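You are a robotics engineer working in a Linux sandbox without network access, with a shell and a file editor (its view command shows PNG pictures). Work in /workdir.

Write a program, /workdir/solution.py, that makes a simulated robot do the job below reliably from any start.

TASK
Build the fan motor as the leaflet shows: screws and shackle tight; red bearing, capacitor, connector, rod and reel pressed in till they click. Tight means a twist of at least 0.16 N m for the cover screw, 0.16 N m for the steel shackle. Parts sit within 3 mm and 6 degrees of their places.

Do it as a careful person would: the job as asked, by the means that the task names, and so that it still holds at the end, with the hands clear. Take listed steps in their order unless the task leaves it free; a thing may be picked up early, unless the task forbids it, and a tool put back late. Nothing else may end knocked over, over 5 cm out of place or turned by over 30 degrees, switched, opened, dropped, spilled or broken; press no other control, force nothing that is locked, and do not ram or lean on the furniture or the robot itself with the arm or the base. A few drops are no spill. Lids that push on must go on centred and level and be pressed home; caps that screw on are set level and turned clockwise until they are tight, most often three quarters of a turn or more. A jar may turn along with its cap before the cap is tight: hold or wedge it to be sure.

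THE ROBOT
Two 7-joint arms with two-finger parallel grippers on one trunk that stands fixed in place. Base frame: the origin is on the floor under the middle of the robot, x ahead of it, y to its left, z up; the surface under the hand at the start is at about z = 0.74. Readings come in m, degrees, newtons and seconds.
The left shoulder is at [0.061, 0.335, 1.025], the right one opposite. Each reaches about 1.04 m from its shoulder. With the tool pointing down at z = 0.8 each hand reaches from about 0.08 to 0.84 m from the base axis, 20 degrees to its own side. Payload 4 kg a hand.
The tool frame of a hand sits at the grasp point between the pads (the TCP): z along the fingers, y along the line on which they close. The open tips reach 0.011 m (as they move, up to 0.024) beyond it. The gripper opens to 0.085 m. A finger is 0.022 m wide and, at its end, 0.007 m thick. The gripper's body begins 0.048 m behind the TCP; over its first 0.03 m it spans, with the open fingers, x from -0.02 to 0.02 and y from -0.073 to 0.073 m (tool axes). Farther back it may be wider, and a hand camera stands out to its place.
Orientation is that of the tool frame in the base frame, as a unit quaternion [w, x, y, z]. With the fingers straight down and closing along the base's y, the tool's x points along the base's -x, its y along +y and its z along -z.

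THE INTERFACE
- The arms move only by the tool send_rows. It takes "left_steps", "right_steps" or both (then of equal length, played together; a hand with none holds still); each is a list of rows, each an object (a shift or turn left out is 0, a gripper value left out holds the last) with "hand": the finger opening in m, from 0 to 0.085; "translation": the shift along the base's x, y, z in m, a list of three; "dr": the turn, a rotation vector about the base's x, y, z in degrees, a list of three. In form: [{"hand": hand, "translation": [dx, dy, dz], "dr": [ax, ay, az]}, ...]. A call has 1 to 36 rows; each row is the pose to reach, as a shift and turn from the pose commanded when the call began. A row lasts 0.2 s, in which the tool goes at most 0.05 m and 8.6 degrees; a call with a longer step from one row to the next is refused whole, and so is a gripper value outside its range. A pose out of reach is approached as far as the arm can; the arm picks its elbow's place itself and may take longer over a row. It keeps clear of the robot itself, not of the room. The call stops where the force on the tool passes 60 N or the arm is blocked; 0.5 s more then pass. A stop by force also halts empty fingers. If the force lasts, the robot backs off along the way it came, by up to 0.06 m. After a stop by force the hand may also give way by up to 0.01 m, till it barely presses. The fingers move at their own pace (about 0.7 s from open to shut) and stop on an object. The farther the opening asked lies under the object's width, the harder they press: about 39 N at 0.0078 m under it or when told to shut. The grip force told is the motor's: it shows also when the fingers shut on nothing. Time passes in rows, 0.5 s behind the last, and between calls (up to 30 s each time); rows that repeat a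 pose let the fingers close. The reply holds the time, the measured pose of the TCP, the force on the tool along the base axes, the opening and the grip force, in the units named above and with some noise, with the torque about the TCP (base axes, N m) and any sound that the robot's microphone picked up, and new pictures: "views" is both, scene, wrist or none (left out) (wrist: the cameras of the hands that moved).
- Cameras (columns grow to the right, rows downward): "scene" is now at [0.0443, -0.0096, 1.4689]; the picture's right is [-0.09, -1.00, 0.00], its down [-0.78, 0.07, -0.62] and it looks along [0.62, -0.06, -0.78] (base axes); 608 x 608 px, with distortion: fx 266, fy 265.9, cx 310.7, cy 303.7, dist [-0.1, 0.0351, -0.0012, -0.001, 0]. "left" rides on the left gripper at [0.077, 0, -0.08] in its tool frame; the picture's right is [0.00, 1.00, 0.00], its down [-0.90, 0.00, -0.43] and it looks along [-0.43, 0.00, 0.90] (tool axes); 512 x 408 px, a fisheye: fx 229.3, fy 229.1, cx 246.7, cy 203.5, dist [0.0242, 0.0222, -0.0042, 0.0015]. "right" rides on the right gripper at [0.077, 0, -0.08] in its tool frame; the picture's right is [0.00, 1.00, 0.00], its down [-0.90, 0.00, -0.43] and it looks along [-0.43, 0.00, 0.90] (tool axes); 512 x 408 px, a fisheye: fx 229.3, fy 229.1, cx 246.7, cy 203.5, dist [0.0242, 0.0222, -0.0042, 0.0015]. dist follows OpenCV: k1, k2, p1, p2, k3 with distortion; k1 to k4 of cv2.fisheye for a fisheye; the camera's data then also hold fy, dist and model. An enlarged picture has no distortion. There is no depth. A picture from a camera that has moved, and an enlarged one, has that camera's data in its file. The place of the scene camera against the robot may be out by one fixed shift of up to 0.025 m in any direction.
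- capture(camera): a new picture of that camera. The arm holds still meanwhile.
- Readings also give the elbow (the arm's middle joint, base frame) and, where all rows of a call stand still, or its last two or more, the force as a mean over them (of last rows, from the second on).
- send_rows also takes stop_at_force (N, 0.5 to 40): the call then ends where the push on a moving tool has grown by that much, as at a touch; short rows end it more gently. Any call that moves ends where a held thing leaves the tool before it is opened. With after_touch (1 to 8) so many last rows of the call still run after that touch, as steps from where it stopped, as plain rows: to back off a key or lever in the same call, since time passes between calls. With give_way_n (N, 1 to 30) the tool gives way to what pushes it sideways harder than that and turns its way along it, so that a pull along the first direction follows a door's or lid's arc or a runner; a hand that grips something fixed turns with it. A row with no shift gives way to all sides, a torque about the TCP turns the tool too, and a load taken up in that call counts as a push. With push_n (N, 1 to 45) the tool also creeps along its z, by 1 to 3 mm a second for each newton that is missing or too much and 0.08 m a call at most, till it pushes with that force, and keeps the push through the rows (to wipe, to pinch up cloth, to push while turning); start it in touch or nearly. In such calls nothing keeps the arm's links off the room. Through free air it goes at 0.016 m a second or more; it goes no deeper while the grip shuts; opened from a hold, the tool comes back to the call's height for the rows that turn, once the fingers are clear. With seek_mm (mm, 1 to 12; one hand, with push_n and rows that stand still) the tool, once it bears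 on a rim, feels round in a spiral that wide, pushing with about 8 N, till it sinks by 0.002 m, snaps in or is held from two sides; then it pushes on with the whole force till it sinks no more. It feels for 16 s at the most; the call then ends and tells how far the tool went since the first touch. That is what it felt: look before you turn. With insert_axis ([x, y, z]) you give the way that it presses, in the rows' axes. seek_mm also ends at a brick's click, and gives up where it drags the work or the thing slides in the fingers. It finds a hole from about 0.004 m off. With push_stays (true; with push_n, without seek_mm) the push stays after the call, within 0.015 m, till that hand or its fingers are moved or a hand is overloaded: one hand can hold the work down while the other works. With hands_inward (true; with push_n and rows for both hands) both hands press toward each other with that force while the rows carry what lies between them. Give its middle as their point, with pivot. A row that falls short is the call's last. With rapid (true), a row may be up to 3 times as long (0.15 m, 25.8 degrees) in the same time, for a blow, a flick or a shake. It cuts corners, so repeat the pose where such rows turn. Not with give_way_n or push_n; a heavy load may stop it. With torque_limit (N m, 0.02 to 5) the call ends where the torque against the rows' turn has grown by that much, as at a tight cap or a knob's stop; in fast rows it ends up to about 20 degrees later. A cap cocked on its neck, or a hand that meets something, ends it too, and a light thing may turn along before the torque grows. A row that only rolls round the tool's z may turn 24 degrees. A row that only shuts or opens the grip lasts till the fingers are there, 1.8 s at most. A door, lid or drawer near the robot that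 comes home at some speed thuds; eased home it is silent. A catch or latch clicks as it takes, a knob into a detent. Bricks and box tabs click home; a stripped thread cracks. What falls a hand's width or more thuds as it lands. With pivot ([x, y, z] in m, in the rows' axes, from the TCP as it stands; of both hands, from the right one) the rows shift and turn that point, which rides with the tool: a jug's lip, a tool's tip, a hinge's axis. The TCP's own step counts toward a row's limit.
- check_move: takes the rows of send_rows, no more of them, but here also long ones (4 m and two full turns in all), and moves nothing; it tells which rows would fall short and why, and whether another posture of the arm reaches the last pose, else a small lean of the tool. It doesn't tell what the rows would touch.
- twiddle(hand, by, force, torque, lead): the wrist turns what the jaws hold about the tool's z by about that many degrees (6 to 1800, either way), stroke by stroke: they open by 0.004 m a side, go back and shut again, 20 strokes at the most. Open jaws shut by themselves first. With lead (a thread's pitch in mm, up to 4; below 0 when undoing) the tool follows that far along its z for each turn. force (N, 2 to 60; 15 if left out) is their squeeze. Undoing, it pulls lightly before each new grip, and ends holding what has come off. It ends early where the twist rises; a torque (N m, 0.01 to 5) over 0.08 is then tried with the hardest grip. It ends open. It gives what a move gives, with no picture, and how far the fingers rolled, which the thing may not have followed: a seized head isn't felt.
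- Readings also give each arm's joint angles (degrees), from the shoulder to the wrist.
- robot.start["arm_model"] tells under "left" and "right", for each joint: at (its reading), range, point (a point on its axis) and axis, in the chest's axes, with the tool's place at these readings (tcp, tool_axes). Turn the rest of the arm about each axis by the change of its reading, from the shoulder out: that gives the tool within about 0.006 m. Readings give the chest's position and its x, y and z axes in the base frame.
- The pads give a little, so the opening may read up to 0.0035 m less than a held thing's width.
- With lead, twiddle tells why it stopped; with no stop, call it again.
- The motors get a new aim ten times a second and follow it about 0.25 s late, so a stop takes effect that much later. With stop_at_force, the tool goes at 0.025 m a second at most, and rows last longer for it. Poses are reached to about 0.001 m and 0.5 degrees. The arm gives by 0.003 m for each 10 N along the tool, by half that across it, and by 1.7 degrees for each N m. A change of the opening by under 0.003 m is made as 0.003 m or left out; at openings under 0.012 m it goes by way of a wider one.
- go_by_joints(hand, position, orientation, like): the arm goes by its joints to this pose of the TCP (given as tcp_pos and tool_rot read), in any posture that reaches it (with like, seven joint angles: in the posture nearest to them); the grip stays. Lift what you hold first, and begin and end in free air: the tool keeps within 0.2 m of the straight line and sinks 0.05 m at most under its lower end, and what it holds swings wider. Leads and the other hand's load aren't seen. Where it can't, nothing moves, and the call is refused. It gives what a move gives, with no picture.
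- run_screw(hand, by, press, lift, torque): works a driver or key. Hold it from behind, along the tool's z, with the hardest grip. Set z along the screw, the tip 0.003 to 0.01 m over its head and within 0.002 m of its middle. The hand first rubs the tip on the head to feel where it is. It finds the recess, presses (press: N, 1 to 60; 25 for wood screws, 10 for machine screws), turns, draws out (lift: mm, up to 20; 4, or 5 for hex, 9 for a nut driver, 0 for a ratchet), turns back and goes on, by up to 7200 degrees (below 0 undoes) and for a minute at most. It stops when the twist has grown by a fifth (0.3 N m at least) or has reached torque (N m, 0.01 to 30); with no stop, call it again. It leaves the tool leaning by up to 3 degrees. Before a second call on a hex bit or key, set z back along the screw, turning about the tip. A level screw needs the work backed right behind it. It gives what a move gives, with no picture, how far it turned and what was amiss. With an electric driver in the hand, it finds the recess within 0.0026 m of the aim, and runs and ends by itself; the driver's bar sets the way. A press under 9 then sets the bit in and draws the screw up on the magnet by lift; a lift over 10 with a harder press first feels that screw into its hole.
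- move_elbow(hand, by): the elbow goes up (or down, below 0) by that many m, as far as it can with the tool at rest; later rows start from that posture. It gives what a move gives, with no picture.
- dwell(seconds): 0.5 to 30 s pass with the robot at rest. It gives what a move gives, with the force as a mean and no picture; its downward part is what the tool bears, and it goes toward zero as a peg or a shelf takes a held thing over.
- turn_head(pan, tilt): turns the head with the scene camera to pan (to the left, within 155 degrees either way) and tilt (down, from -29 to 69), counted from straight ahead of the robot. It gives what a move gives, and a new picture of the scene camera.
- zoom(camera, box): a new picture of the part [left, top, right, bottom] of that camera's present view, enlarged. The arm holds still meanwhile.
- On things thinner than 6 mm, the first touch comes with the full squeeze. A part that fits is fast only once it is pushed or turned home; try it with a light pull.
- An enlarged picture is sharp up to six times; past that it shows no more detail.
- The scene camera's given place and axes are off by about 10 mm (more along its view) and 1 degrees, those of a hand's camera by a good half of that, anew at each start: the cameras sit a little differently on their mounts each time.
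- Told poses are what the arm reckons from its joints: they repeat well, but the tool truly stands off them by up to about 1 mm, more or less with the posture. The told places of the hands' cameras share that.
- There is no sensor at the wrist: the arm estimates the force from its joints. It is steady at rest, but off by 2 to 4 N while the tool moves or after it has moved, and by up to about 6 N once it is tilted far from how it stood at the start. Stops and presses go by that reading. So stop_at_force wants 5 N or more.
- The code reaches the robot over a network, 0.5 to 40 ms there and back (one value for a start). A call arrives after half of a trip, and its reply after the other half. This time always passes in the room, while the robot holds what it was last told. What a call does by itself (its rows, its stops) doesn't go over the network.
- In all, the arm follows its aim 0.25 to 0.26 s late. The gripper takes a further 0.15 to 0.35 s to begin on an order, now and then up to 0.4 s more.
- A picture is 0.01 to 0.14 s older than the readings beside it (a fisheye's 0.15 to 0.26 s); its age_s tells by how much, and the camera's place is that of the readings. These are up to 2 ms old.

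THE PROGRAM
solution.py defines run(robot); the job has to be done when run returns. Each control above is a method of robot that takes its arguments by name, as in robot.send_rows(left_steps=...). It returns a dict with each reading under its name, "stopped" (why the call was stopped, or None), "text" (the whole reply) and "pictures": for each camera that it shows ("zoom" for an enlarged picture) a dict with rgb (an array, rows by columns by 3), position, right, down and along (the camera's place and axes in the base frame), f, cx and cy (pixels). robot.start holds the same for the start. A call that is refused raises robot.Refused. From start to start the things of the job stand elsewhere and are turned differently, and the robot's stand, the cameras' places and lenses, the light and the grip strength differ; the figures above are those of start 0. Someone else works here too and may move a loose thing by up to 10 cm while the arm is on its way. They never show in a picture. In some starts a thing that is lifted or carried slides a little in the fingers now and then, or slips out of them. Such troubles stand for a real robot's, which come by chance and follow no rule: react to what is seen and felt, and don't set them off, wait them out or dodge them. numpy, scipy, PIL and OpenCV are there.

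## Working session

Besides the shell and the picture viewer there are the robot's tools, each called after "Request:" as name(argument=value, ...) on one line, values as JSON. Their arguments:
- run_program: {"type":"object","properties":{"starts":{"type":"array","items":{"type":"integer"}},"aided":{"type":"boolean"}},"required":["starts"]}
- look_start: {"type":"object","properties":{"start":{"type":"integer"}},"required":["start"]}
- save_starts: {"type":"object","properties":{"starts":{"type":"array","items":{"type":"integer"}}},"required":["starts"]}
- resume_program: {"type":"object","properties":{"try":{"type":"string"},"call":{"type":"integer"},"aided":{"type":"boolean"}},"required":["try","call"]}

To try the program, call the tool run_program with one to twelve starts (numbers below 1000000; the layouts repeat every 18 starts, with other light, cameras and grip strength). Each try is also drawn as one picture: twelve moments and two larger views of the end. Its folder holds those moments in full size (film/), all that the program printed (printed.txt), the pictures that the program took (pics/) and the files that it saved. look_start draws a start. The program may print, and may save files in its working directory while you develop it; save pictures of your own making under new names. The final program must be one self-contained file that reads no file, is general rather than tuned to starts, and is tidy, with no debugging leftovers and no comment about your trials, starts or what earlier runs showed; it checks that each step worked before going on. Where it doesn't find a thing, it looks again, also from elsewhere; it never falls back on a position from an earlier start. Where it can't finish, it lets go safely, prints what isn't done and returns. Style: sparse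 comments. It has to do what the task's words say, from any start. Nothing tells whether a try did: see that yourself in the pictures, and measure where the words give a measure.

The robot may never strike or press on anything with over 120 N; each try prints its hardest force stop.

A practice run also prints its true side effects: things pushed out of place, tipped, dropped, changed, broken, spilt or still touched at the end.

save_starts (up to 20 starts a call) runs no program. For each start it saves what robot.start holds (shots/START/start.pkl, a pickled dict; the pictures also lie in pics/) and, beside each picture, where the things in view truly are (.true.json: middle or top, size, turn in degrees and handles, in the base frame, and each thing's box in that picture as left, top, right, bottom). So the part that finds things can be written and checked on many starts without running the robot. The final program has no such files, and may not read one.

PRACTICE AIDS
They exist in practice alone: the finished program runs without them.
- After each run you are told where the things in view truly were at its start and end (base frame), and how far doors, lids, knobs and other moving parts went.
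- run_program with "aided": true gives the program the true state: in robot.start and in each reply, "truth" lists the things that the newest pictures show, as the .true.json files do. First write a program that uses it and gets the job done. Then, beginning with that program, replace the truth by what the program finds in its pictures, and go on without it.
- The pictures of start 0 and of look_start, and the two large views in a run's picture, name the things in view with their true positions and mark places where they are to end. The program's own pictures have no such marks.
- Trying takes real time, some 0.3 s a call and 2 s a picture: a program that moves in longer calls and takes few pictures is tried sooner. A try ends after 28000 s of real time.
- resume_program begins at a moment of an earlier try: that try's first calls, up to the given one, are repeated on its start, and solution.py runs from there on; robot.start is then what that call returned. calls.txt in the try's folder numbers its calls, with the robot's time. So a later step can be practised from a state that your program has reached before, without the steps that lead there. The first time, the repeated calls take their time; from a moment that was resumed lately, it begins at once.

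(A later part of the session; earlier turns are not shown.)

View /tmp/m.png

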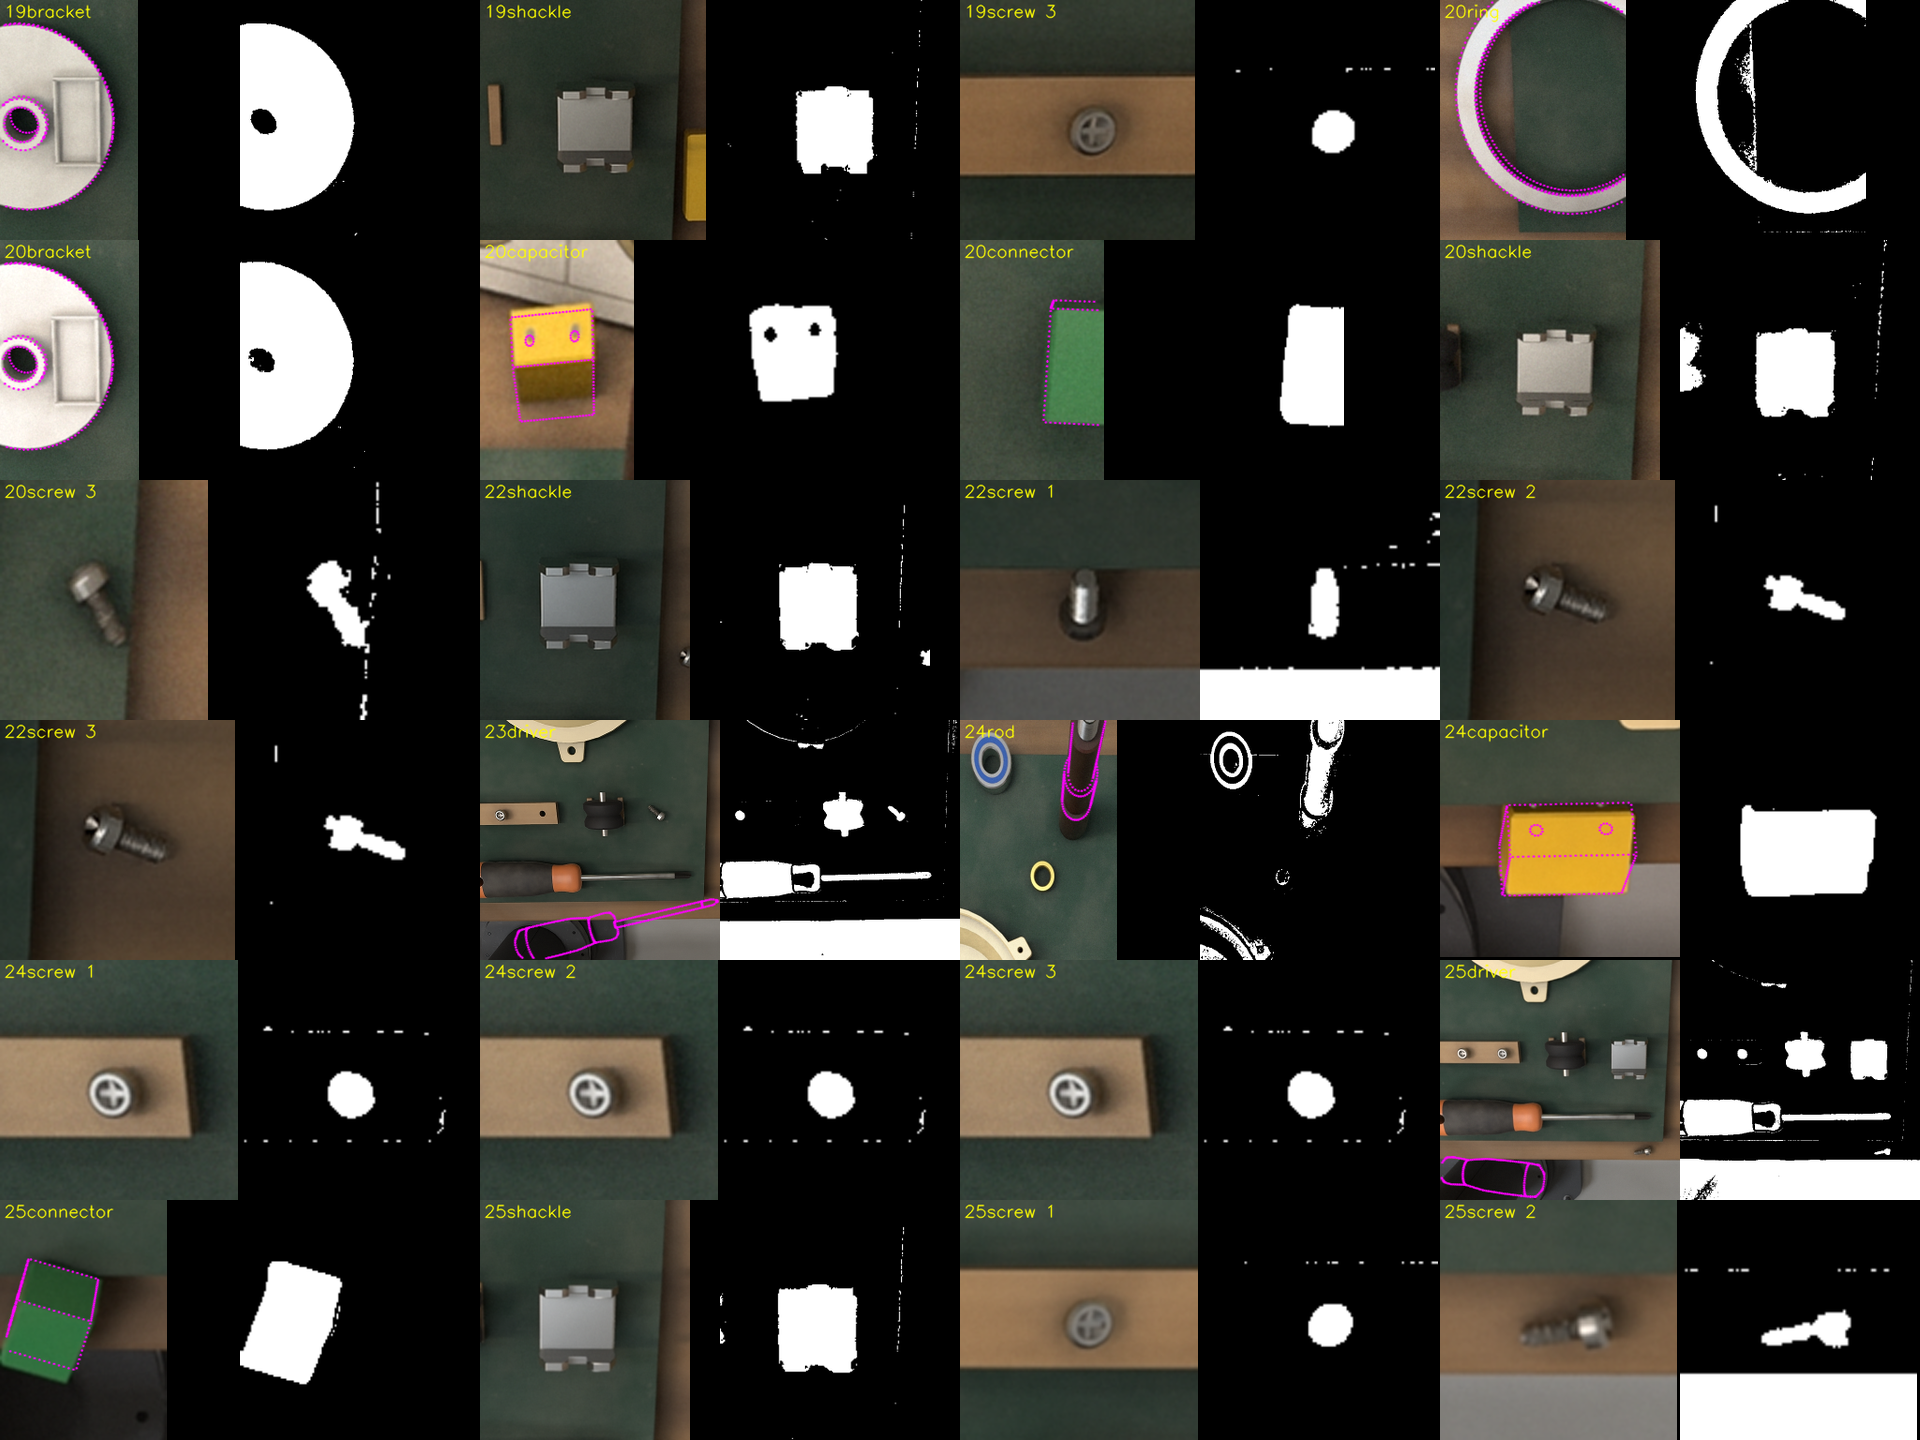

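```bash
cd /workdir; ls; ls src dev; wc -l src/*.py dev/*.py; cat src/a_geom.py
```

```text
dev
pics
runs
shots
solution.py
src
start0
dev:
__pycache__
base.py
collect.py
hdr.py
m3.pkl
mont.py
tools.py
truth.py

src:
a_geom.py
b_parts.py
c_vision.py
d_arm.py
e_bench.py
f_find.py
  205 src/a_geom.py
  103 src/b_parts.py
  240 src/c_vision.py
  133 src/d_arm.py
   93 src/e_bench.py
  111 src/f_find.py
   42 dev/base.py
   54 dev/collect.py
   44 dev/hdr.py
   22 dev/mont.py
  129 dev/tools.py
    6 dev/truth.py
 1182 total
"""Builds the fan motor. Lengths are in millimetres and angles in degrees, except in calls to the robot."""
import copy
import itertools
from collections import namedtuple

import cv2
import numpy as np
from scipy.spatial import Delaunay
from scipy.spatial.transform import Rotation

X, Y, Z = np.eye(3)


def unit(v):
    v = np.asarray(v, float)
    return v / np.maximum(np.linalg.norm(v, axis=-1, keepdims=True), 1e-9)


def norm(v):
    return float(np.linalg.norm(v))


def turn(axis, degrees):
    return Rotation.from_rotvec(unit(axis) * degrees, degrees=True).as_matrix()


def rotvec(matrix):
    return Rotation.from_matrix(matrix).as_rotvec(degrees=True)


def angle(a, b):
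    return float(np.degrees(np.arccos(np.clip(unit(a) @ unit(b), -1, 1))))


def swing(a, b):
    """The shortest turn that takes direction a to direction b."""
    axis = np.cross(a, b)
    return turn(axis if norm(axis) > 1e-9 else np.cross(a, [0.6, 0.8, 0.1]), angle(a, b))


def flat(v):
    return np.array([v[0], v[1], 0.0])


def bearing_of(v):
    return float(np.degrees(np.arctan2(v[1], v[0])))


def wrap(degrees, period=360):
    return (degrees + period / 2) % period - period / 2


class Pose:
    def __init__(self, p=(0, 0, 0), R=np.eye(3)):
        self.p, self.R = np.array(p, float), np.array(R, float)

    def __matmul__(self, other):
        return Pose(self.R @ other.p + self.p, self.R @ other.R)

    def __call__(self, points):
        return np.asarray(points, float) @ self.R.T + self.p

    def __add__(self, shift):
        return Pose(self.p + shift, self.R)

    def __sub__(self, shift):
        return Pose(self.p - shift, self.R)

    def inv(self):
        return Pose(-self.R.T @ self.p, self.R.T)

    def turned(self, R, about):
        return Pose(about + R @ (self.p - about), R @ self.R)

    @property
    def tilt(self):
        return angle(self.R[:, 2], Z)

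    @property
    def yaw(self):
        return bearing_of((swing(self.R[:, 2], Z) @ self.R)[:, 0])


# ---------------------------------------------------------------- solids

# Edges are rows of start, end and the normals of both faces; smooth edges show only as outlines.
Solid = namedtuple("Solid", "triangles edges sharp")


def lathe(profile, sides=24, smooth=()):
    """A solid of revolution about z; the (radius, z) profile runs from below round the outside to the top."""
    profile = np.array(profile, float)
    closed = profile[0, 0] > 0 and profile[-1, 0] > 0 and len(profile) > 2
    a = np.arange(sides + 1) * 2 * np.pi / sides
    spokes = np.c_[np.cos(a), np.sin(a), 0 * a]
    between = unit(spokes[1:] + spokes[:-1])
    rings = [r * spokes / np.cos(np.pi / sides) ** (2 / 3) + z * Z for r, z in profile]
    count = len(profile)
    triangles, edges, sharp, normals = [], [], [], {}
    for i in range(count if closed else count - 1):
        j = (i + 1) % count
        dr, dz = unit(profile[j] - profile[i])
        normals[i] = n = dz * between - dr * Z
        low, high = rings[i], rings[j]
        if profile[i, 0] > 0:
            triangles.append(np.stack([low[:-1], low[1:], high[1:]], 1))
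        if profile[j, 0] > 0:
            triangles.append(np.stack([low[:-1], high[1:], high[:-1]], 1))
        if dz:
            edges.append(np.stack([low[:-1], high[:-1], n, np.roll(n, 1, 0)], 1))
            sharp += [False] * sides
    for i in range(count):
        if profile[i, 0] > 0:
            after, before = normals.get(i), normals.get((i - 1) % count)
            after, before = (before if after is None else after), (after if before is None else before)
            edges.append(np.stack([rings[i][:-1], rings[i][1:], after, before], 1))
            sharp += [i not in smooth] * sides
    return Solid(np.concatenate(triangles), np.concatenate(edges), np.array(sharp))


def prism(polygon, z0, z1):
    """A counter-clockwise polygon drawn out along z."""
    polygon = np.array(polygon, float)
    low, high = (np.c_[polygon, np.full(len(polygon), z)] for z in (z0, z1))
    low2, high2 = np.roll(low, -1, 0), np.roll(high, -1, 0)
    n = unit(np.cross(low2 - low, Z))
    up = np.tile(Z, (len(n), 1))
    cap = [t for t in Delaunay(polygon).simplices
           if cv2.pointPolygonTest(polygon.astype(np.float32), tuple(polygon[t].mean(0)), False) > 0]
    cap = np.array(cap)
    triangles = np.concatenate([np.stack([low, low2, high2], 1), np.stack([low, high2, high], 1),
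                                high[cap], low[cap[:, ::-1]]])
    edges = np.concatenate([np.stack([low, low2, n, -up], 1), np.stack([high, high2, n, up], 1),
                            np.stack([low, high, n, np.roll(n, 1, 0)], 1)])
    return Solid(triangles, edges, np.einsum("ij,ij->i", edges[:, 2], edges[:, 3]) < 0.8)


def box(x0, x1, y0, y1, z0, z1):
    return prism([(x0, y0), (x1, y0), (x1, y1), (x0, y1)], z0, z1)


def spot(x, y, z, radius):
    return moved(lathe([(radius, 0.05), (0, 0.05)], 12), Pose((x, y, z)))


def moved(solid, pose):
    edges = np.concatenate([pose(solid.edges[:, :2]), solid.edges[:, 2:] @ pose.R.T], 1)
    return Solid(pose(solid.triangles), edges, solid.sharp)


def squeezed(solid, factors):
    edges = np.concatenate([solid.edges[:, :2] * factors, unit(solid.edges[:, 2:] / factors)], 1)
    return Solid(solid.triangles * factors, edges, solid.sharp)


def hidden(points, eye, triangles):
    """Which points lie behind one of the triangles, seen from the eye."""
    t = (triangles - eye).astype(np.float32)
    n = normals_of(t)
    facing = np.einsum("ij,ij->i", n, t[:, 0]) < -1e-6
    t, n = t[facing], unit(n[facing]).astype(np.float32)
    rays = (points - eye).astype(np.float32)
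    behind = rays @ n.T < np.einsum("ij,ij->i", n, t[:, 0]) - 0.12
    for k in range(3):
        behind &= rays @ np.cross(t[:, k], t[:, k - 1]).T >= 0
    return behind.any(1)


def paint(triangles, size):
    """For each pixel, the number of the last flat triangle that covers it, or -1."""
    numbers = np.full((size[1], size[0]), -1, np.int32)
    for i, corners in enumerate(np.clip(np.round(triangles * 16), -1e5, 1e5).astype(np.int32)):
        cv2.fillConvexPoly(numbers, corners, i, cv2.LINE_8, 4)
    return numbers


def normals_of(triangles):
    return np.cross(triangles[:, 1] - triangles[:, 0], triangles[:, 2] - triangles[:, 0])


class Shape:
    def __init__(self, spacing, *solids):
        self.solids = solids
        self.triangles = np.concatenate([s.triangles for s in solids])
        edges, sharp = np.concatenate([s.edges for s in solids]), np.concatenate([s.sharp for s in solids])
        along = edges[:, 1] - edges[:, 0]
        length = np.linalg.norm(along, axis=1)
        count = np.maximum(1, np.round(length / spacing)).astype(int)
        self.source = which = np.repeat(np.arange(len(edges)), count)
        share = np.concatenate([(np.arange(c) + 0.5) / c for c in count])
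        self.points = edges[which, 0] + share[:, None] * along[which]
        self.tangents, self.normals, self.sharp = unit(along)[which], edges[which, 2:], sharp[which]
        self.lengths = (length / count)[which]
        self.corners = np.unique(self.triangles.reshape(-1, 3).round(2), axis=0)
        self.low, self.high = self.corners.min(0), self.corners.max(0)
        areas = np.linalg.norm(normals_of(self.triangles), axis=1)
        self.area, self.middle = areas.sum() / 2, Z * np.average(self.triangles[..., 2].mean(1), weights=areas)
        self.skin = np.vstack([self.corners[::len(self.corners) // 200 + 1], self.points[::len(self.points) // 200 + 1]])
        self.radius = np.linalg.norm(self.corners - self.middle, axis=1).max()

    def outline(self, eye):
        """The indices of the edge points that show from the eye, given in the shape's frame."""
        front = np.einsum("ikj,ij->ik", self.normals, eye - self.points) > 0
        shown = np.flatnonzero(np.where(self.sharp, front.any(1), front[:, 0] != front[:, 1]))
        return shown[~hidden(self.points[shown], eye, self.triangles)]
```

```bash
cd /workdir; cat src/b_parts.py
```

```text
# ---------------------------------------------------------------- the parts, with z up and the origin at the foot

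EAR_ANGLES = (180, 60, -60)
EAR_RADIUS = 85.0
UPRIGHT = Pose(R=[[0, 0, 1], [1, 0, 0], [0, 1, 0]])


def ears(z0, z1):
    ear = prism([(77, -11.6), (92.6, -9.3), (93.6, -8), (93.6, 8), (92.6, 9.3), (77, 11.6)], z0, z1)
    return [moved(s, Pose(R=turn(Z, a))) for a in EAR_ANGLES for s in (ear, spot(EAR_RADIUS, 0, z1, 2.8))]


def circle_of(count, radius, phase=0.0):
    return [radius * turn(Z, phase + 360 * i / count)[:2, 0] for i in range(count)]


def race(outer, seal, bore, height):
    return Shape(1.2, lathe([(outer - 0.8, 0), (outer, 1), (outer, height - 1), (outer - 0.8, height),
                             (seal[0], height), (seal[1], height), (bore + 0.8, height), (bore, height - 1),
                             (bore, 0.5)], 32))


def pocket(y, half_x, half_y, z0, z1):
    return [box(-half_x - 1.5, half_x + 1.5, y + s * half_y - 0.75 + 0.75 * s, y + s * half_y + 0.75 + 0.75 * s, z0, z1)
            for s in (-1, 1)] + [box(s * (half_x + 0.75) - 0.75, s * (half_x + 0.75) + 0.75, y - half_y, y + half_y, z0, z1)
                                 for s in (-1, 1)]


def fork(x0, x1):
    prong = [(3.4, 36), (14.9, 36), (12, 49.7), (5.8, 49.7), (3.4, 45.3)]
    return [moved(s, UPRIGHT) for s in (prism(prong, x0, x1), prism([(-y, z) for y, z in prong[::-1]], x0, x1),
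                                        box(-14.9, 14.9, 18.9, 36, x0, x1))]


POCKETS = {"capacitor": -26.0, "connector": 24.0}
SHAPES = {
    "base": Shape(3, lathe([(0, 0), (52, 0), (79.2, 18.3), (79.2, 29), (75.7, 29), (74.5, 27.7), (74.5, 21.4),
                            (64.1, 21.5), (50.5, 4), (22, 3), (22.1, 8.8), (17.1, 8.8), (16.3, 3), (0, 3)], 48),
                  *ears(19, 29)),
    "red bearing": race(16, (13, 9.2), 6.2, 10),
    "ring": Shape(3, lathe([(74, 0), (74, 11.5), (74, 14), (61.3, 14), (61.3, 11.5), (61.3, 0)], 48)),
    "stator": Shape(2, lathe([(0, 0), (6, 0), (6, 15), (59.6, 15), (59.6, 29.2), (9.5, 29.2), (9.5, 34.4),
                              (7.4, 34.4), (7.4, 92.8), (6, 94.3), (0, 94.3)], 32)),
    "spacer": Shape(1.2, lathe([(11.4, 0), (11.4, 8), (8.5, 8), (7.75, 7), (7.75, 0.5)], 32)),
    "blue bearing": race(17.5, (14.5, 10.8), 7.75, 11),
    "cover": Shape(3, lathe([(79.2, 0), (79.2, 10.4), (68, 10.4), (53.2, 24.2), (24.1, 24.2), (24.1, 35),
                             (12.15, 35), (12.15, 32), (19, 32), (19, 21), (52, 21), (74.5, 7), (74.5, 0)], 48),
                   *ears(0, 4), *[spot(x, y, 24.2, 3.3) for x, y in circle_of(12, 39.6)]),
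    "screw": Shape(0.6, lathe([(0, 0), (1.9, 0), (2.4, 0.6), (2.4, 12), (4.5, 12), (4.5, 15), (3.5, 16.1), (0, 16.1)], 16, smooth=(2,))),
    "bracket": Shape(2, lathe([(11.6, 0), (11.6, 6), (42.2, 6), (42.2, 9.3), (11.6, 9.3), (11.6, 18.6), (8.6, 18.6),
                               (7.8, 17.8), (7.8, 0)], 32),
                     *pocket(POCKETS["capacitor"], 18.3, 8.8, 9.3, 13.3),
                     *pocket(POCKETS["connector"], 14.3, 6.8, 9.3, 13.3)),
    "capacitor": Shape(1.5, box(-18, 18, -8.5, 8.5, 0, 26), *[spot(x, 0, 26, 1.8) for x in (-10, 10)]),
    "connector": Shape(1.2, box(-14, 14, -6.5, 6.5, 0, 18), *[spot(x, 0, 18, 2.2) for x in (-9, 0, 9)]),
    "rod": Shape(2, lathe([(0, 0), (13.4, 0), (13.4, 43), (10.25, 43), (10.25, 123.5), (5.8, 123.5), (5.8, 138.5),
                           (0, 138.5)])),
    "canopy": Shape(2.5, lathe([(51, 0), (48.2, 35.4), (17.9, 57.8), (17.9, 78), (11.5, 78), (10.9, 77), (10.9, 56),
                                (46, 34), (49, 0)], 40)),
    "shackle": Shape(1.5, lathe([(0, 0), (13.9, 0), (13.9, 16)]), box(-14.5, 14.5, -14.9, 14.9, 16, 18.9),
                     *fork(11.5, 14.5), *fork(-14.5, -11.5)),
    "reel": Shape(1.2, lathe([(0, 0), (2.9, 0), (2.9, 7.5), (15, 7.5), (16.7, 9), (16.7, 13), (14, 18), (16.7, 23),
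                              (16.7, 27), (15, 28.5), (2.9, 28.5), (2.9, 36), (0, 36)], 32, smooth=(4, 5, 7, 8))),
    "driver": Shape(2, lathe([(0, 0), (0.8, 0), (2.85, 4), (2.95, 15), (2.95, 102.7)], 16, smooth=(1, 2)),
                    squeezed(lathe([(0, 102.7), (9.9, 102.7), (12.9, 105.2), (13.9, 110.7), (12.8, 126.1), (16.2, 145),
                                    (16.9, 166), (17, 188), (16.3, 197), (9.5, 202.5), (0, 204)],
                                   smooth=(1, 2, 3, 5, 6, 8, 9)), (0.91, 1, 1))),
}
SCREWS = ("screw 1", "screw 2", "screw 3")
SHAPES.update(dict.fromkeys(SCREWS, SHAPES["screw"]))

# The board's origin is the middle of its top; the leaflet's is the middle of its foot.
STRIP_HOLES = np.array([(-75, -210 + y, 0.0) for y in (35, 0, -35)])
SHAPES["board"] = Shape(6, box(-160, 160, -390, 390, -12, 0), box(-84, -66, -257.5, -162.5, 0, 8),
                        box(-87, -63, -289, -284.5, 0, 4.5), box(-87, -63, -315.5, -311, 0, 4.5),
                        moved(lathe([(35, 0), (35, 8.4), (20, 8.4), (20, 0)]), Pose((-85, 150, 0))),
                        moved(lathe([(50, 0), (50, 17), (30, 17), (30, 0)]), Pose((85, 180, 0))))
SHAPES["leaflet"] = Shape(6, moved(box(0, 2, -210, 210, 0, 297), Pose(Z, turn(Y, 27))))
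BASE_ON_BOARD = Pose((-35, 0, 0))


def finger_tip(width):
    """How far the tips reach beyond the TCP."""
    return np.sqrt(57.15 ** 2 - (width / 2 - 6.2) ** 2) - 32.6


def hand_boxes(width):
    """The hand as boxes in the tool's frame: the pads come first."""
    gap, tip = width / 2, finger_tip(width)
    finger = [(-11, 11, gap, gap + 6.5, tip - 37.5, tip), (-7.5, 7.5, gap + 6.5, gap + 13.5, tip - 40, tip - 6),
              (-17.5, 17.5, gap + 1, gap + 34, tip - 56, tip - 39), (-19.5, 19.5, 8, 63 + width / 6, -95, tip - 54)]
    fingers = [(b[0], b[1], *sorted((s * b[2], s * b[3])), b[4], b[5]) for b in finger for s in (1, -1)]
    return np.array(fingers + [(-15, 15, -30, 30, -100, -48), (-38, 38, -38, 38, -180, -98),
                               (-56, -29, -21, 21, -123, -83), (30, 101, -17, 17, -126, -81),
                               (30, 84, -46, 46, -174, -130), (-46, 46, -46, 46, -340, -180)], float)


def pads(width):
    return Shape(1.2, *[box(*b) for b in hand_boxes(width)[:2]])


def hand_triangles(width):
    return np.concatenate([box(*b).triangles for b in hand_boxes(width)[:9] + [-0.6, 0.6] * 3])
```

```bash
cd /workdir; cat src/c_vision.py
```

```text
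# ---------------------------------------------------------------- pictures and model fitting

NO_TRIANGLES = np.zeros((0, 3, 3))
COLOURS = {  # ranges of View.tones
    "wood": ((0.33, 0.52), (-0.26, -0.02), (-0.5, 1.2)),
    "grey": ((0.09, 0.32), (-0.02, 0.26), (-1.5, 2)),
    "white": ((0.08, 0.3), (0.02, 0.24), (0.45, 2)),
    "black": ((0.11, 0.32), (0.02, 0.26), (-2, -0.12)),
    "cream": ((0.17, 0.34), (-0.26, -0.02), (0.4, 2)),
    "brass": ((0.12, 0.5), (-0.9, -0.29), (-0.7, 2)),
    "yellow": ((0.2, 0.6), (-2.5, -0.5), (-0.2, 2)),
    "green": ((-1.2, -0.2), (-0.7, -0.14), (-0.5, 2)),
    "blue": ((-0.7, 0.05), (0.35, 1.2), (-0.6, 2)),
    "red": ((0.85, 1.8), (-0.2, 0.3), (-0.6, 1)),
    "brown": ((0.46, 0.85), (-0.07, 0.2), (-1.5, 0.4)),
    "dark brown": ((0.36, 0.75), (-0.3, 0.12), (-1.8, -0.45)),
    "copper": ((0.6, 1.6), (-1.5, -0.3), (-1, 1.5)),
}


class View:
    """An enlarged picture. Its camera is the told pose followed by the mount's correction."""

    def __init__(self, picture, mount=Pose(), blockers=NO_TRIANGLES, tint=0):
        axes = np.array([picture[k] for k in ("right", "down", "along")], float).T
        self.told = Pose(np.array(picture["position"]) * 1000, Rotation.from_matrix(axes).as_matrix())
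        self.camera = self.told @ mount
        self.f, self.centre = picture["f"], np.array([picture["cx"], picture["cy"]])
        self.rgb = np.asarray(picture["rgb"])
        self.blockers, self.tint = blockers, tint
        self.size = np.array(self.rgb.shape[1::-1])
        self.slopes = {}

    def project(self, points):
        local = (points - self.camera.p) @ self.camera.R
        return local[..., :2] / np.maximum(local[..., 2:], 1) * self.f + self.centre

    def ray(self, pixels):
        pixels = (np.asarray(pixels, float) - self.centre) / self.f
        return np.concatenate([pixels, np.ones_like(pixels[..., :1])], -1) @ self.camera.R.T

    def on_plane(self, pixels, z):
        ray = self.ray(pixels)
        return self.camera.p + ray * (z - self.camera.p[2]) / ray[..., 2:]

    def scale(self, point):
        """Pixels per millimetre at a point."""
        return self.f / ((point - self.camera.p) @ self.camera.R[:, 2])

    def sees(self, points, margin=3):
        pixels = self.project(points)
        seen = ((pixels > margin) & (pixels < self.size - 1 - margin)).all(1)
        return seen & ~hidden(points, self.camera.p, self.blockers)

    def around(self, point, radius, others=()):
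        """The piece of the picture round a point, in which the other triangles also hide things."""
        piece, middle = copy.copy(self), self.project(point)
        half = radius * self.scale(point) * np.hypot(1, (middle - self.centre) / self.f)
        low = np.clip(middle - half, 0, self.size - 16).astype(int)
        high = np.clip(middle + half, low + 16, self.size).astype(int)
        piece.rgb, piece.slopes = self.rgb[low[1]:high[1], low[0]:high[0]], {}
        piece.centre, piece.size = self.centre - low, high - low
        triangles = np.concatenate([self.blockers, *others])
        pixels = piece.project(triangles)
        facing = np.einsum("ij,ij->i", normals_of(triangles), triangles[:, 0] - self.camera.p) < 0
        nearer = np.linalg.norm(triangles - self.camera.p, axis=2).min(1) < norm(point - self.camera.p) + radius
        piece.blockers = triangles[facing & nearer & (pixels.max(1) > 0).all(1) & (pixels.min(1) < piece.size).all(1)]
        return piece

    def covered(self, triangles, zoom=1):
        facing = np.einsum("ij,ij->i", normals_of(triangles), triangles[:, 0] - self.camera.p) < 0
        ahead = ((triangles - self.camera.p) @ self.camera.R[:, 2]).min(1) > 5
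        return paint((self.project(triangles[facing & ahead]) + 0.5) * zoom - 0.5, np.rint(self.size * zoom).astype(int)) >= 0

    def tones(self):
        """Red and blue against green, and brightness: as logarithms, counted from the board's own."""
        red, green, blue = np.log(cv2.GaussianBlur(self.rgb, (0, 0), 0.8).astype(np.float32) + 4).transpose(2, 0, 1)
        return np.dstack([red - green, blue - green, green]) - self.tint

    def mask(self, *colours):
        tones = self.tones()
        return np.any([((tones > low) & (tones < high)).all(2) for low, high in (np.transpose(COLOURS[c]) for c in colours)], 0)

    def sample(self, layer, points):
        return cv2.remap(layer.astype(np.float32), self.project(points).astype(np.float32), None, cv2.INTER_LINEAR)

    def slope(self, blur):
        """Colour gradients along columns and rows, in units of the picture's grain."""
        if blur not in self.slopes:
            tone = cv2.GaussianBlur(np.log(self.rgb.astype(np.float32) + 25), (0, 0), blur)
            both = [cv2.Sobel(tone, cv2.CV_32F, k, 1 - k) for k in (1, 0)]
            grain = np.median(np.sqrt((both[0][::3, ::3] ** 2 + both[1][::3, ::3] ** 2).sum(2)))
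            self.slopes[blur] = [g / max(grain, 0.04 / blur) for g in both]
        return self.slopes[blur]

    def edges(self, shape, pose):
        """The visible edge points of a shape: their indices, places, pixels and normals in the picture."""
        shown = shape.outline(pose.inv()(self.camera.p))
        shown = shown[self.sees(pose(shape.points[shown]))]
        points = pose(shape.points[shown])
        pixels = self.project(points)
        along = self.project(points + shape.tangents[shown] @ pose.R.T) - pixels
        weights = np.linalg.norm(along, axis=1) * shape.lengths[shown] / self.scale(pose.p)
        return shown, points, pixels, unit(along)[:, ::-1] * [1, -1], weights

    def contrast(self, pixels, normals, offsets, blur):
        """The gradient across each edge, less that along it, at offsets along its normal."""
        at = (pixels[:, None] + offsets[:, None] * normals[:, None]).astype(np.float32)
        gx, gy = (cv2.remap(g, at, None, cv2.INTER_CUBIC) for g in self.slope(blur))
        nx, ny = normals[:, 0, None, None], normals[:, 1, None, None]
        across, along = (np.linalg.norm(g, axis=2) for g in (gx * nx + gy * ny, gy * nx - gx * ny))
        return np.maximum(across - 1.5 * along, 0), across


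def edge_maps(view, zoom):
    """For eight directions, how near each pixel of the shrunk picture is to an edge across that direction."""
    gx, gy = view.slope(1.0 if zoom > 0.4 else 2.0)
    xx, xy, yy = (gx * gx).sum(2), (gx * gy).sum(2), (gy * gy).sum(2)
    grid = np.mgrid[:view.size[1], :view.size[0]].astype(np.float32)
    maps = []
    for a in np.radians(np.arange(8) * 22.5):
        c, s = float(np.cos(a)), float(np.sin(a))
        power = np.maximum(c * c * xx + 2 * c * s * xy + s * s * yy, 0)
        across, along = np.sqrt(power), np.sqrt(np.maximum(xx + yy - power, 0))
        ahead, behind = (cv2.remap(across, grid[1] + k * c, grid[0] + k * s, cv2.INTER_LINEAR) for k in (1, -1))
        clean = np.maximum(across - along, 0) ** 2 * (across >= np.maximum(ahead, behind))
        ridge = cv2.dilate(clean / (clean + 25), np.ones((2 * int(0.9 / zoom) + 1,) * 2, np.uint8))
        maps.append(cv2.GaussianBlur(cv2.resize(ridge, None, fx=zoom, fy=zoom, interpolation=cv2.INTER_AREA), (0, 0), 0.9))
    maps = np.array(maps)
    return maps - np.array([cv2.blur(m, (15, 15)) for m in maps]) * 0.5


def sweep(view, shape, poses, span, cell, colours=()):
    """Slides each pose by up to span over the picture. Returns the best places with their scores, best first."""
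    scale = view.scale(poses[0](shape.middle))
    zoom = min(1.0, 1 / (cell * scale))
    steps = int(np.ceil(span * scale * zoom))
    maps = np.pad(edge_maps(view, zoom), ((0, 0), (steps, steps + 1), (steps, steps + 1)))
    if colours:
        votes = (2 * view.mask(*colours).astype(np.float32) - 1) * ~view.covered(view.blockers)
        votes = np.pad(cv2.resize(votes, None, fx=zoom, fy=zoom, interpolation=cv2.INTER_AREA), steps)
        votes /= shape.area * (scale * zoom) ** 2 / 2
    found = []
    for pose in poses:
        _, _, pixels, normals, weights = view.edges(shape, pose)
        if weights.sum() < shape.radius:
            continue
        every = len(weights) // 200 + 1
        channels = np.round(np.degrees(np.arctan2(normals[:, 1], normals[:, 0])) / 22.5).astype(int) % 8
        cells = np.round((pixels + 0.5) * zoom - 0.5).astype(int)
        score = sum(w * maps[k, v:v + 2 * steps + 1, u:u + 2 * steps + 1]
                    for w, k, (u, v) in zip(weights[::every], channels[::every], cells[::every]))
        score = score / (0.5 * weights[::every].sum() + 5 * shape.radius / every)
        if colours:
            score += cv2.matchTemplate(votes, view.covered(pose(shape.triangles), zoom).astype(np.float32), cv2.TM_CCORR)
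        shift = (np.array(np.unravel_index(score.argmax(), score.shape))[::-1] - steps) / zoom
        middle = pose(shape.middle)
        found.append((score.max(), pose + (view.on_plane(view.project(middle) + shift, middle[2]) - middle)))
    return sorted(found, key=lambda f: -f[0])


def match_edges(view, shape, pose, reach):
    """For each visible edge point: the offset (mm) of the likeliest picture edge, its weight and its Jacobian."""
    shown, points, pixels, normals, weights = view.edges(shape, pose)
    if len(shown) < 3:
        return shown[:0], np.zeros(0), np.zeros(0), np.zeros((0, 3)), np.zeros((0, 3))
    scale = view.scale(pose(shape.middle))
    span = max(reach * scale, 2.0)
    step = max(0.5, span / 16)
    offsets = np.arange(-np.ceil(span / step) - 1, np.ceil(span / step) + 2) * step
    clean, across = view.contrast(pixels, normals, offsets, 1.0 if step < 1 else 2.0)
    middle = across[:, 1:-1]
    peaks = (middle >= across[:, :-2]) & (middle > across[:, 2:])
    strength = peaks * clean[:, 1:-1] ** 2 / (clean[:, 1:-1] ** 2 + 25)
    k = np.argmax(strength * np.exp(-(offsets[1:-1] / span) ** 2), axis=1)
    rows = np.arange(len(k))
    a, b, c = (across[rows, k + j] for j in range(3))
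    found = offsets[k + 1] + step * np.clip((a - c) / (2 * np.minimum(a - 2 * b + c, -1e-6)), -1, 1)
    local = (points - view.camera.p) @ view.camera.R
    pull = np.c_[normals, -np.einsum("ij,ij->i", normals, local[:, :2] / local[:, 2:])] * view.f / local[:, 2:]
    return shown, found / scale, weights * strength[rows, k], pull @ view.camera.R.T / scale, points


def support(views, shape, pose, slack=0.3):
    """How much of a shape's visible edges the pictures show; about 1 for a plain match."""
    got = total = 0.0
    for view in views:
        _, offsets, weights, _, _ = match_edges(view, shape, pose, slack)
        limit = max(slack, 1.2 / view.scale(pose.p))
        got += weights @ np.exp(-(offsets / limit) ** 2)
        total += 0.3 * view.edges(shape, pose)[4].sum() + 5 * shape.radius
    return got / max(total, 1e-6)


def refine(views, shape, pose, reach, firm, axes=np.eye(3), rounds=6):
    """Fits a pose to the edges. firm holds the start's weight for turns about and shifts along the axes."""
    start, units, both = pose, np.repeat([shape.radius ** 2, 1], 3), np.kron(np.eye(2), axes)
    firm, damping = both @ np.diag(firm * units) @ both.T, np.diag(0.05 * units)
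    for window in np.geomspace(reach, min(reach, 0.4), rounds):
        middle = pose(shape.middle)
        found = [match_edges(view, shape, pose, window) for view in views]
        offsets, weights, pulls, points = (np.concatenate([f[k] for f in found]) for k in range(1, 5))
        jacobian = np.c_[np.cross(points - middle, pulls), pulls]
        drift = np.r_[np.radians(rotvec(pose.R @ start.R.T)), middle - start(shape.middle)]
        step = np.zeros(6)
        for width in (0.7, 0.45, 0.3):
            w = weights / (1 + ((offsets - jacobian @ step) / (width * window)) ** 2) ** 2
            step = np.linalg.solve(jacobian.T * w @ jacobian + firm + damping, jacobian.T * w @ offsets - firm @ drift)
        pose = pose.turned(Rotation.from_rotvec(step[:3]).as_matrix(), middle) + step[3:]
    return pose


def calibrate(views, shape, pose):
    """Fits the mount of a hand's camera along with the pose of a level thing that all views show."""
    mount = Pose()
    for window in (24, 9, 3, 2, 1.5, 1, 0.7, 0.5, 0.4, 0.4):
        if window == 2:
            pose = max((pose.turned(turn(Z, a), pose.p) for a in range(-12, 13, 2)),
                       key=lambda q: support(views[:3], shape, q, 1.0))
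        rows, offsets, weights = [], [], []
        for view in views:
            _, found, weight, pulls, points = match_edges(view, shape, pose, window)
            if window > 5:
                depths = [pose + unit(pose.p - view.camera.p) * d for d in np.linspace(-window, window, 11)]
                found = pulls @ (sweep(view, shape, depths, window, window / 12)[0][1].p - pose.p)
            rows.append(np.c_[np.cross(points - pose.p, pulls)[:, 2], pulls,
                              -np.cross(points - view.camera.p, pulls) @ view.camera.R, -pulls @ view.camera.R])
            offsets.append(found)
            weights.append(weight)
        jacobian, offsets, weights = map(np.concatenate, (rows, offsets, weights))
        damping = np.diag([1e8 if window > 2 else 1e3, 0.1, 0.1, 0.1, 1e3, 1e3, 1e8 if window > 2 else 1e3, 0.1, 0.1, 0.1])
        step = np.zeros(10)
        for width in (1, 0.6, 0.4):
            w = weights / (1 + ((offsets - jacobian @ step) / (width * window)) ** 2) ** 2
            step = np.linalg.solve(jacobian.T * w @ jacobian + damping, jacobian.T * w @ offsets)
        pose = pose.turned(turn(Z, np.degrees(step[0])), pose.p) + step[1:4]
        mount = mount @ Pose(step[7:], Rotation.from_rotvec(step[4:7]).as_matrix())
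        for view in views:
            view.camera = view.told @ mount
    return pose, mount
```

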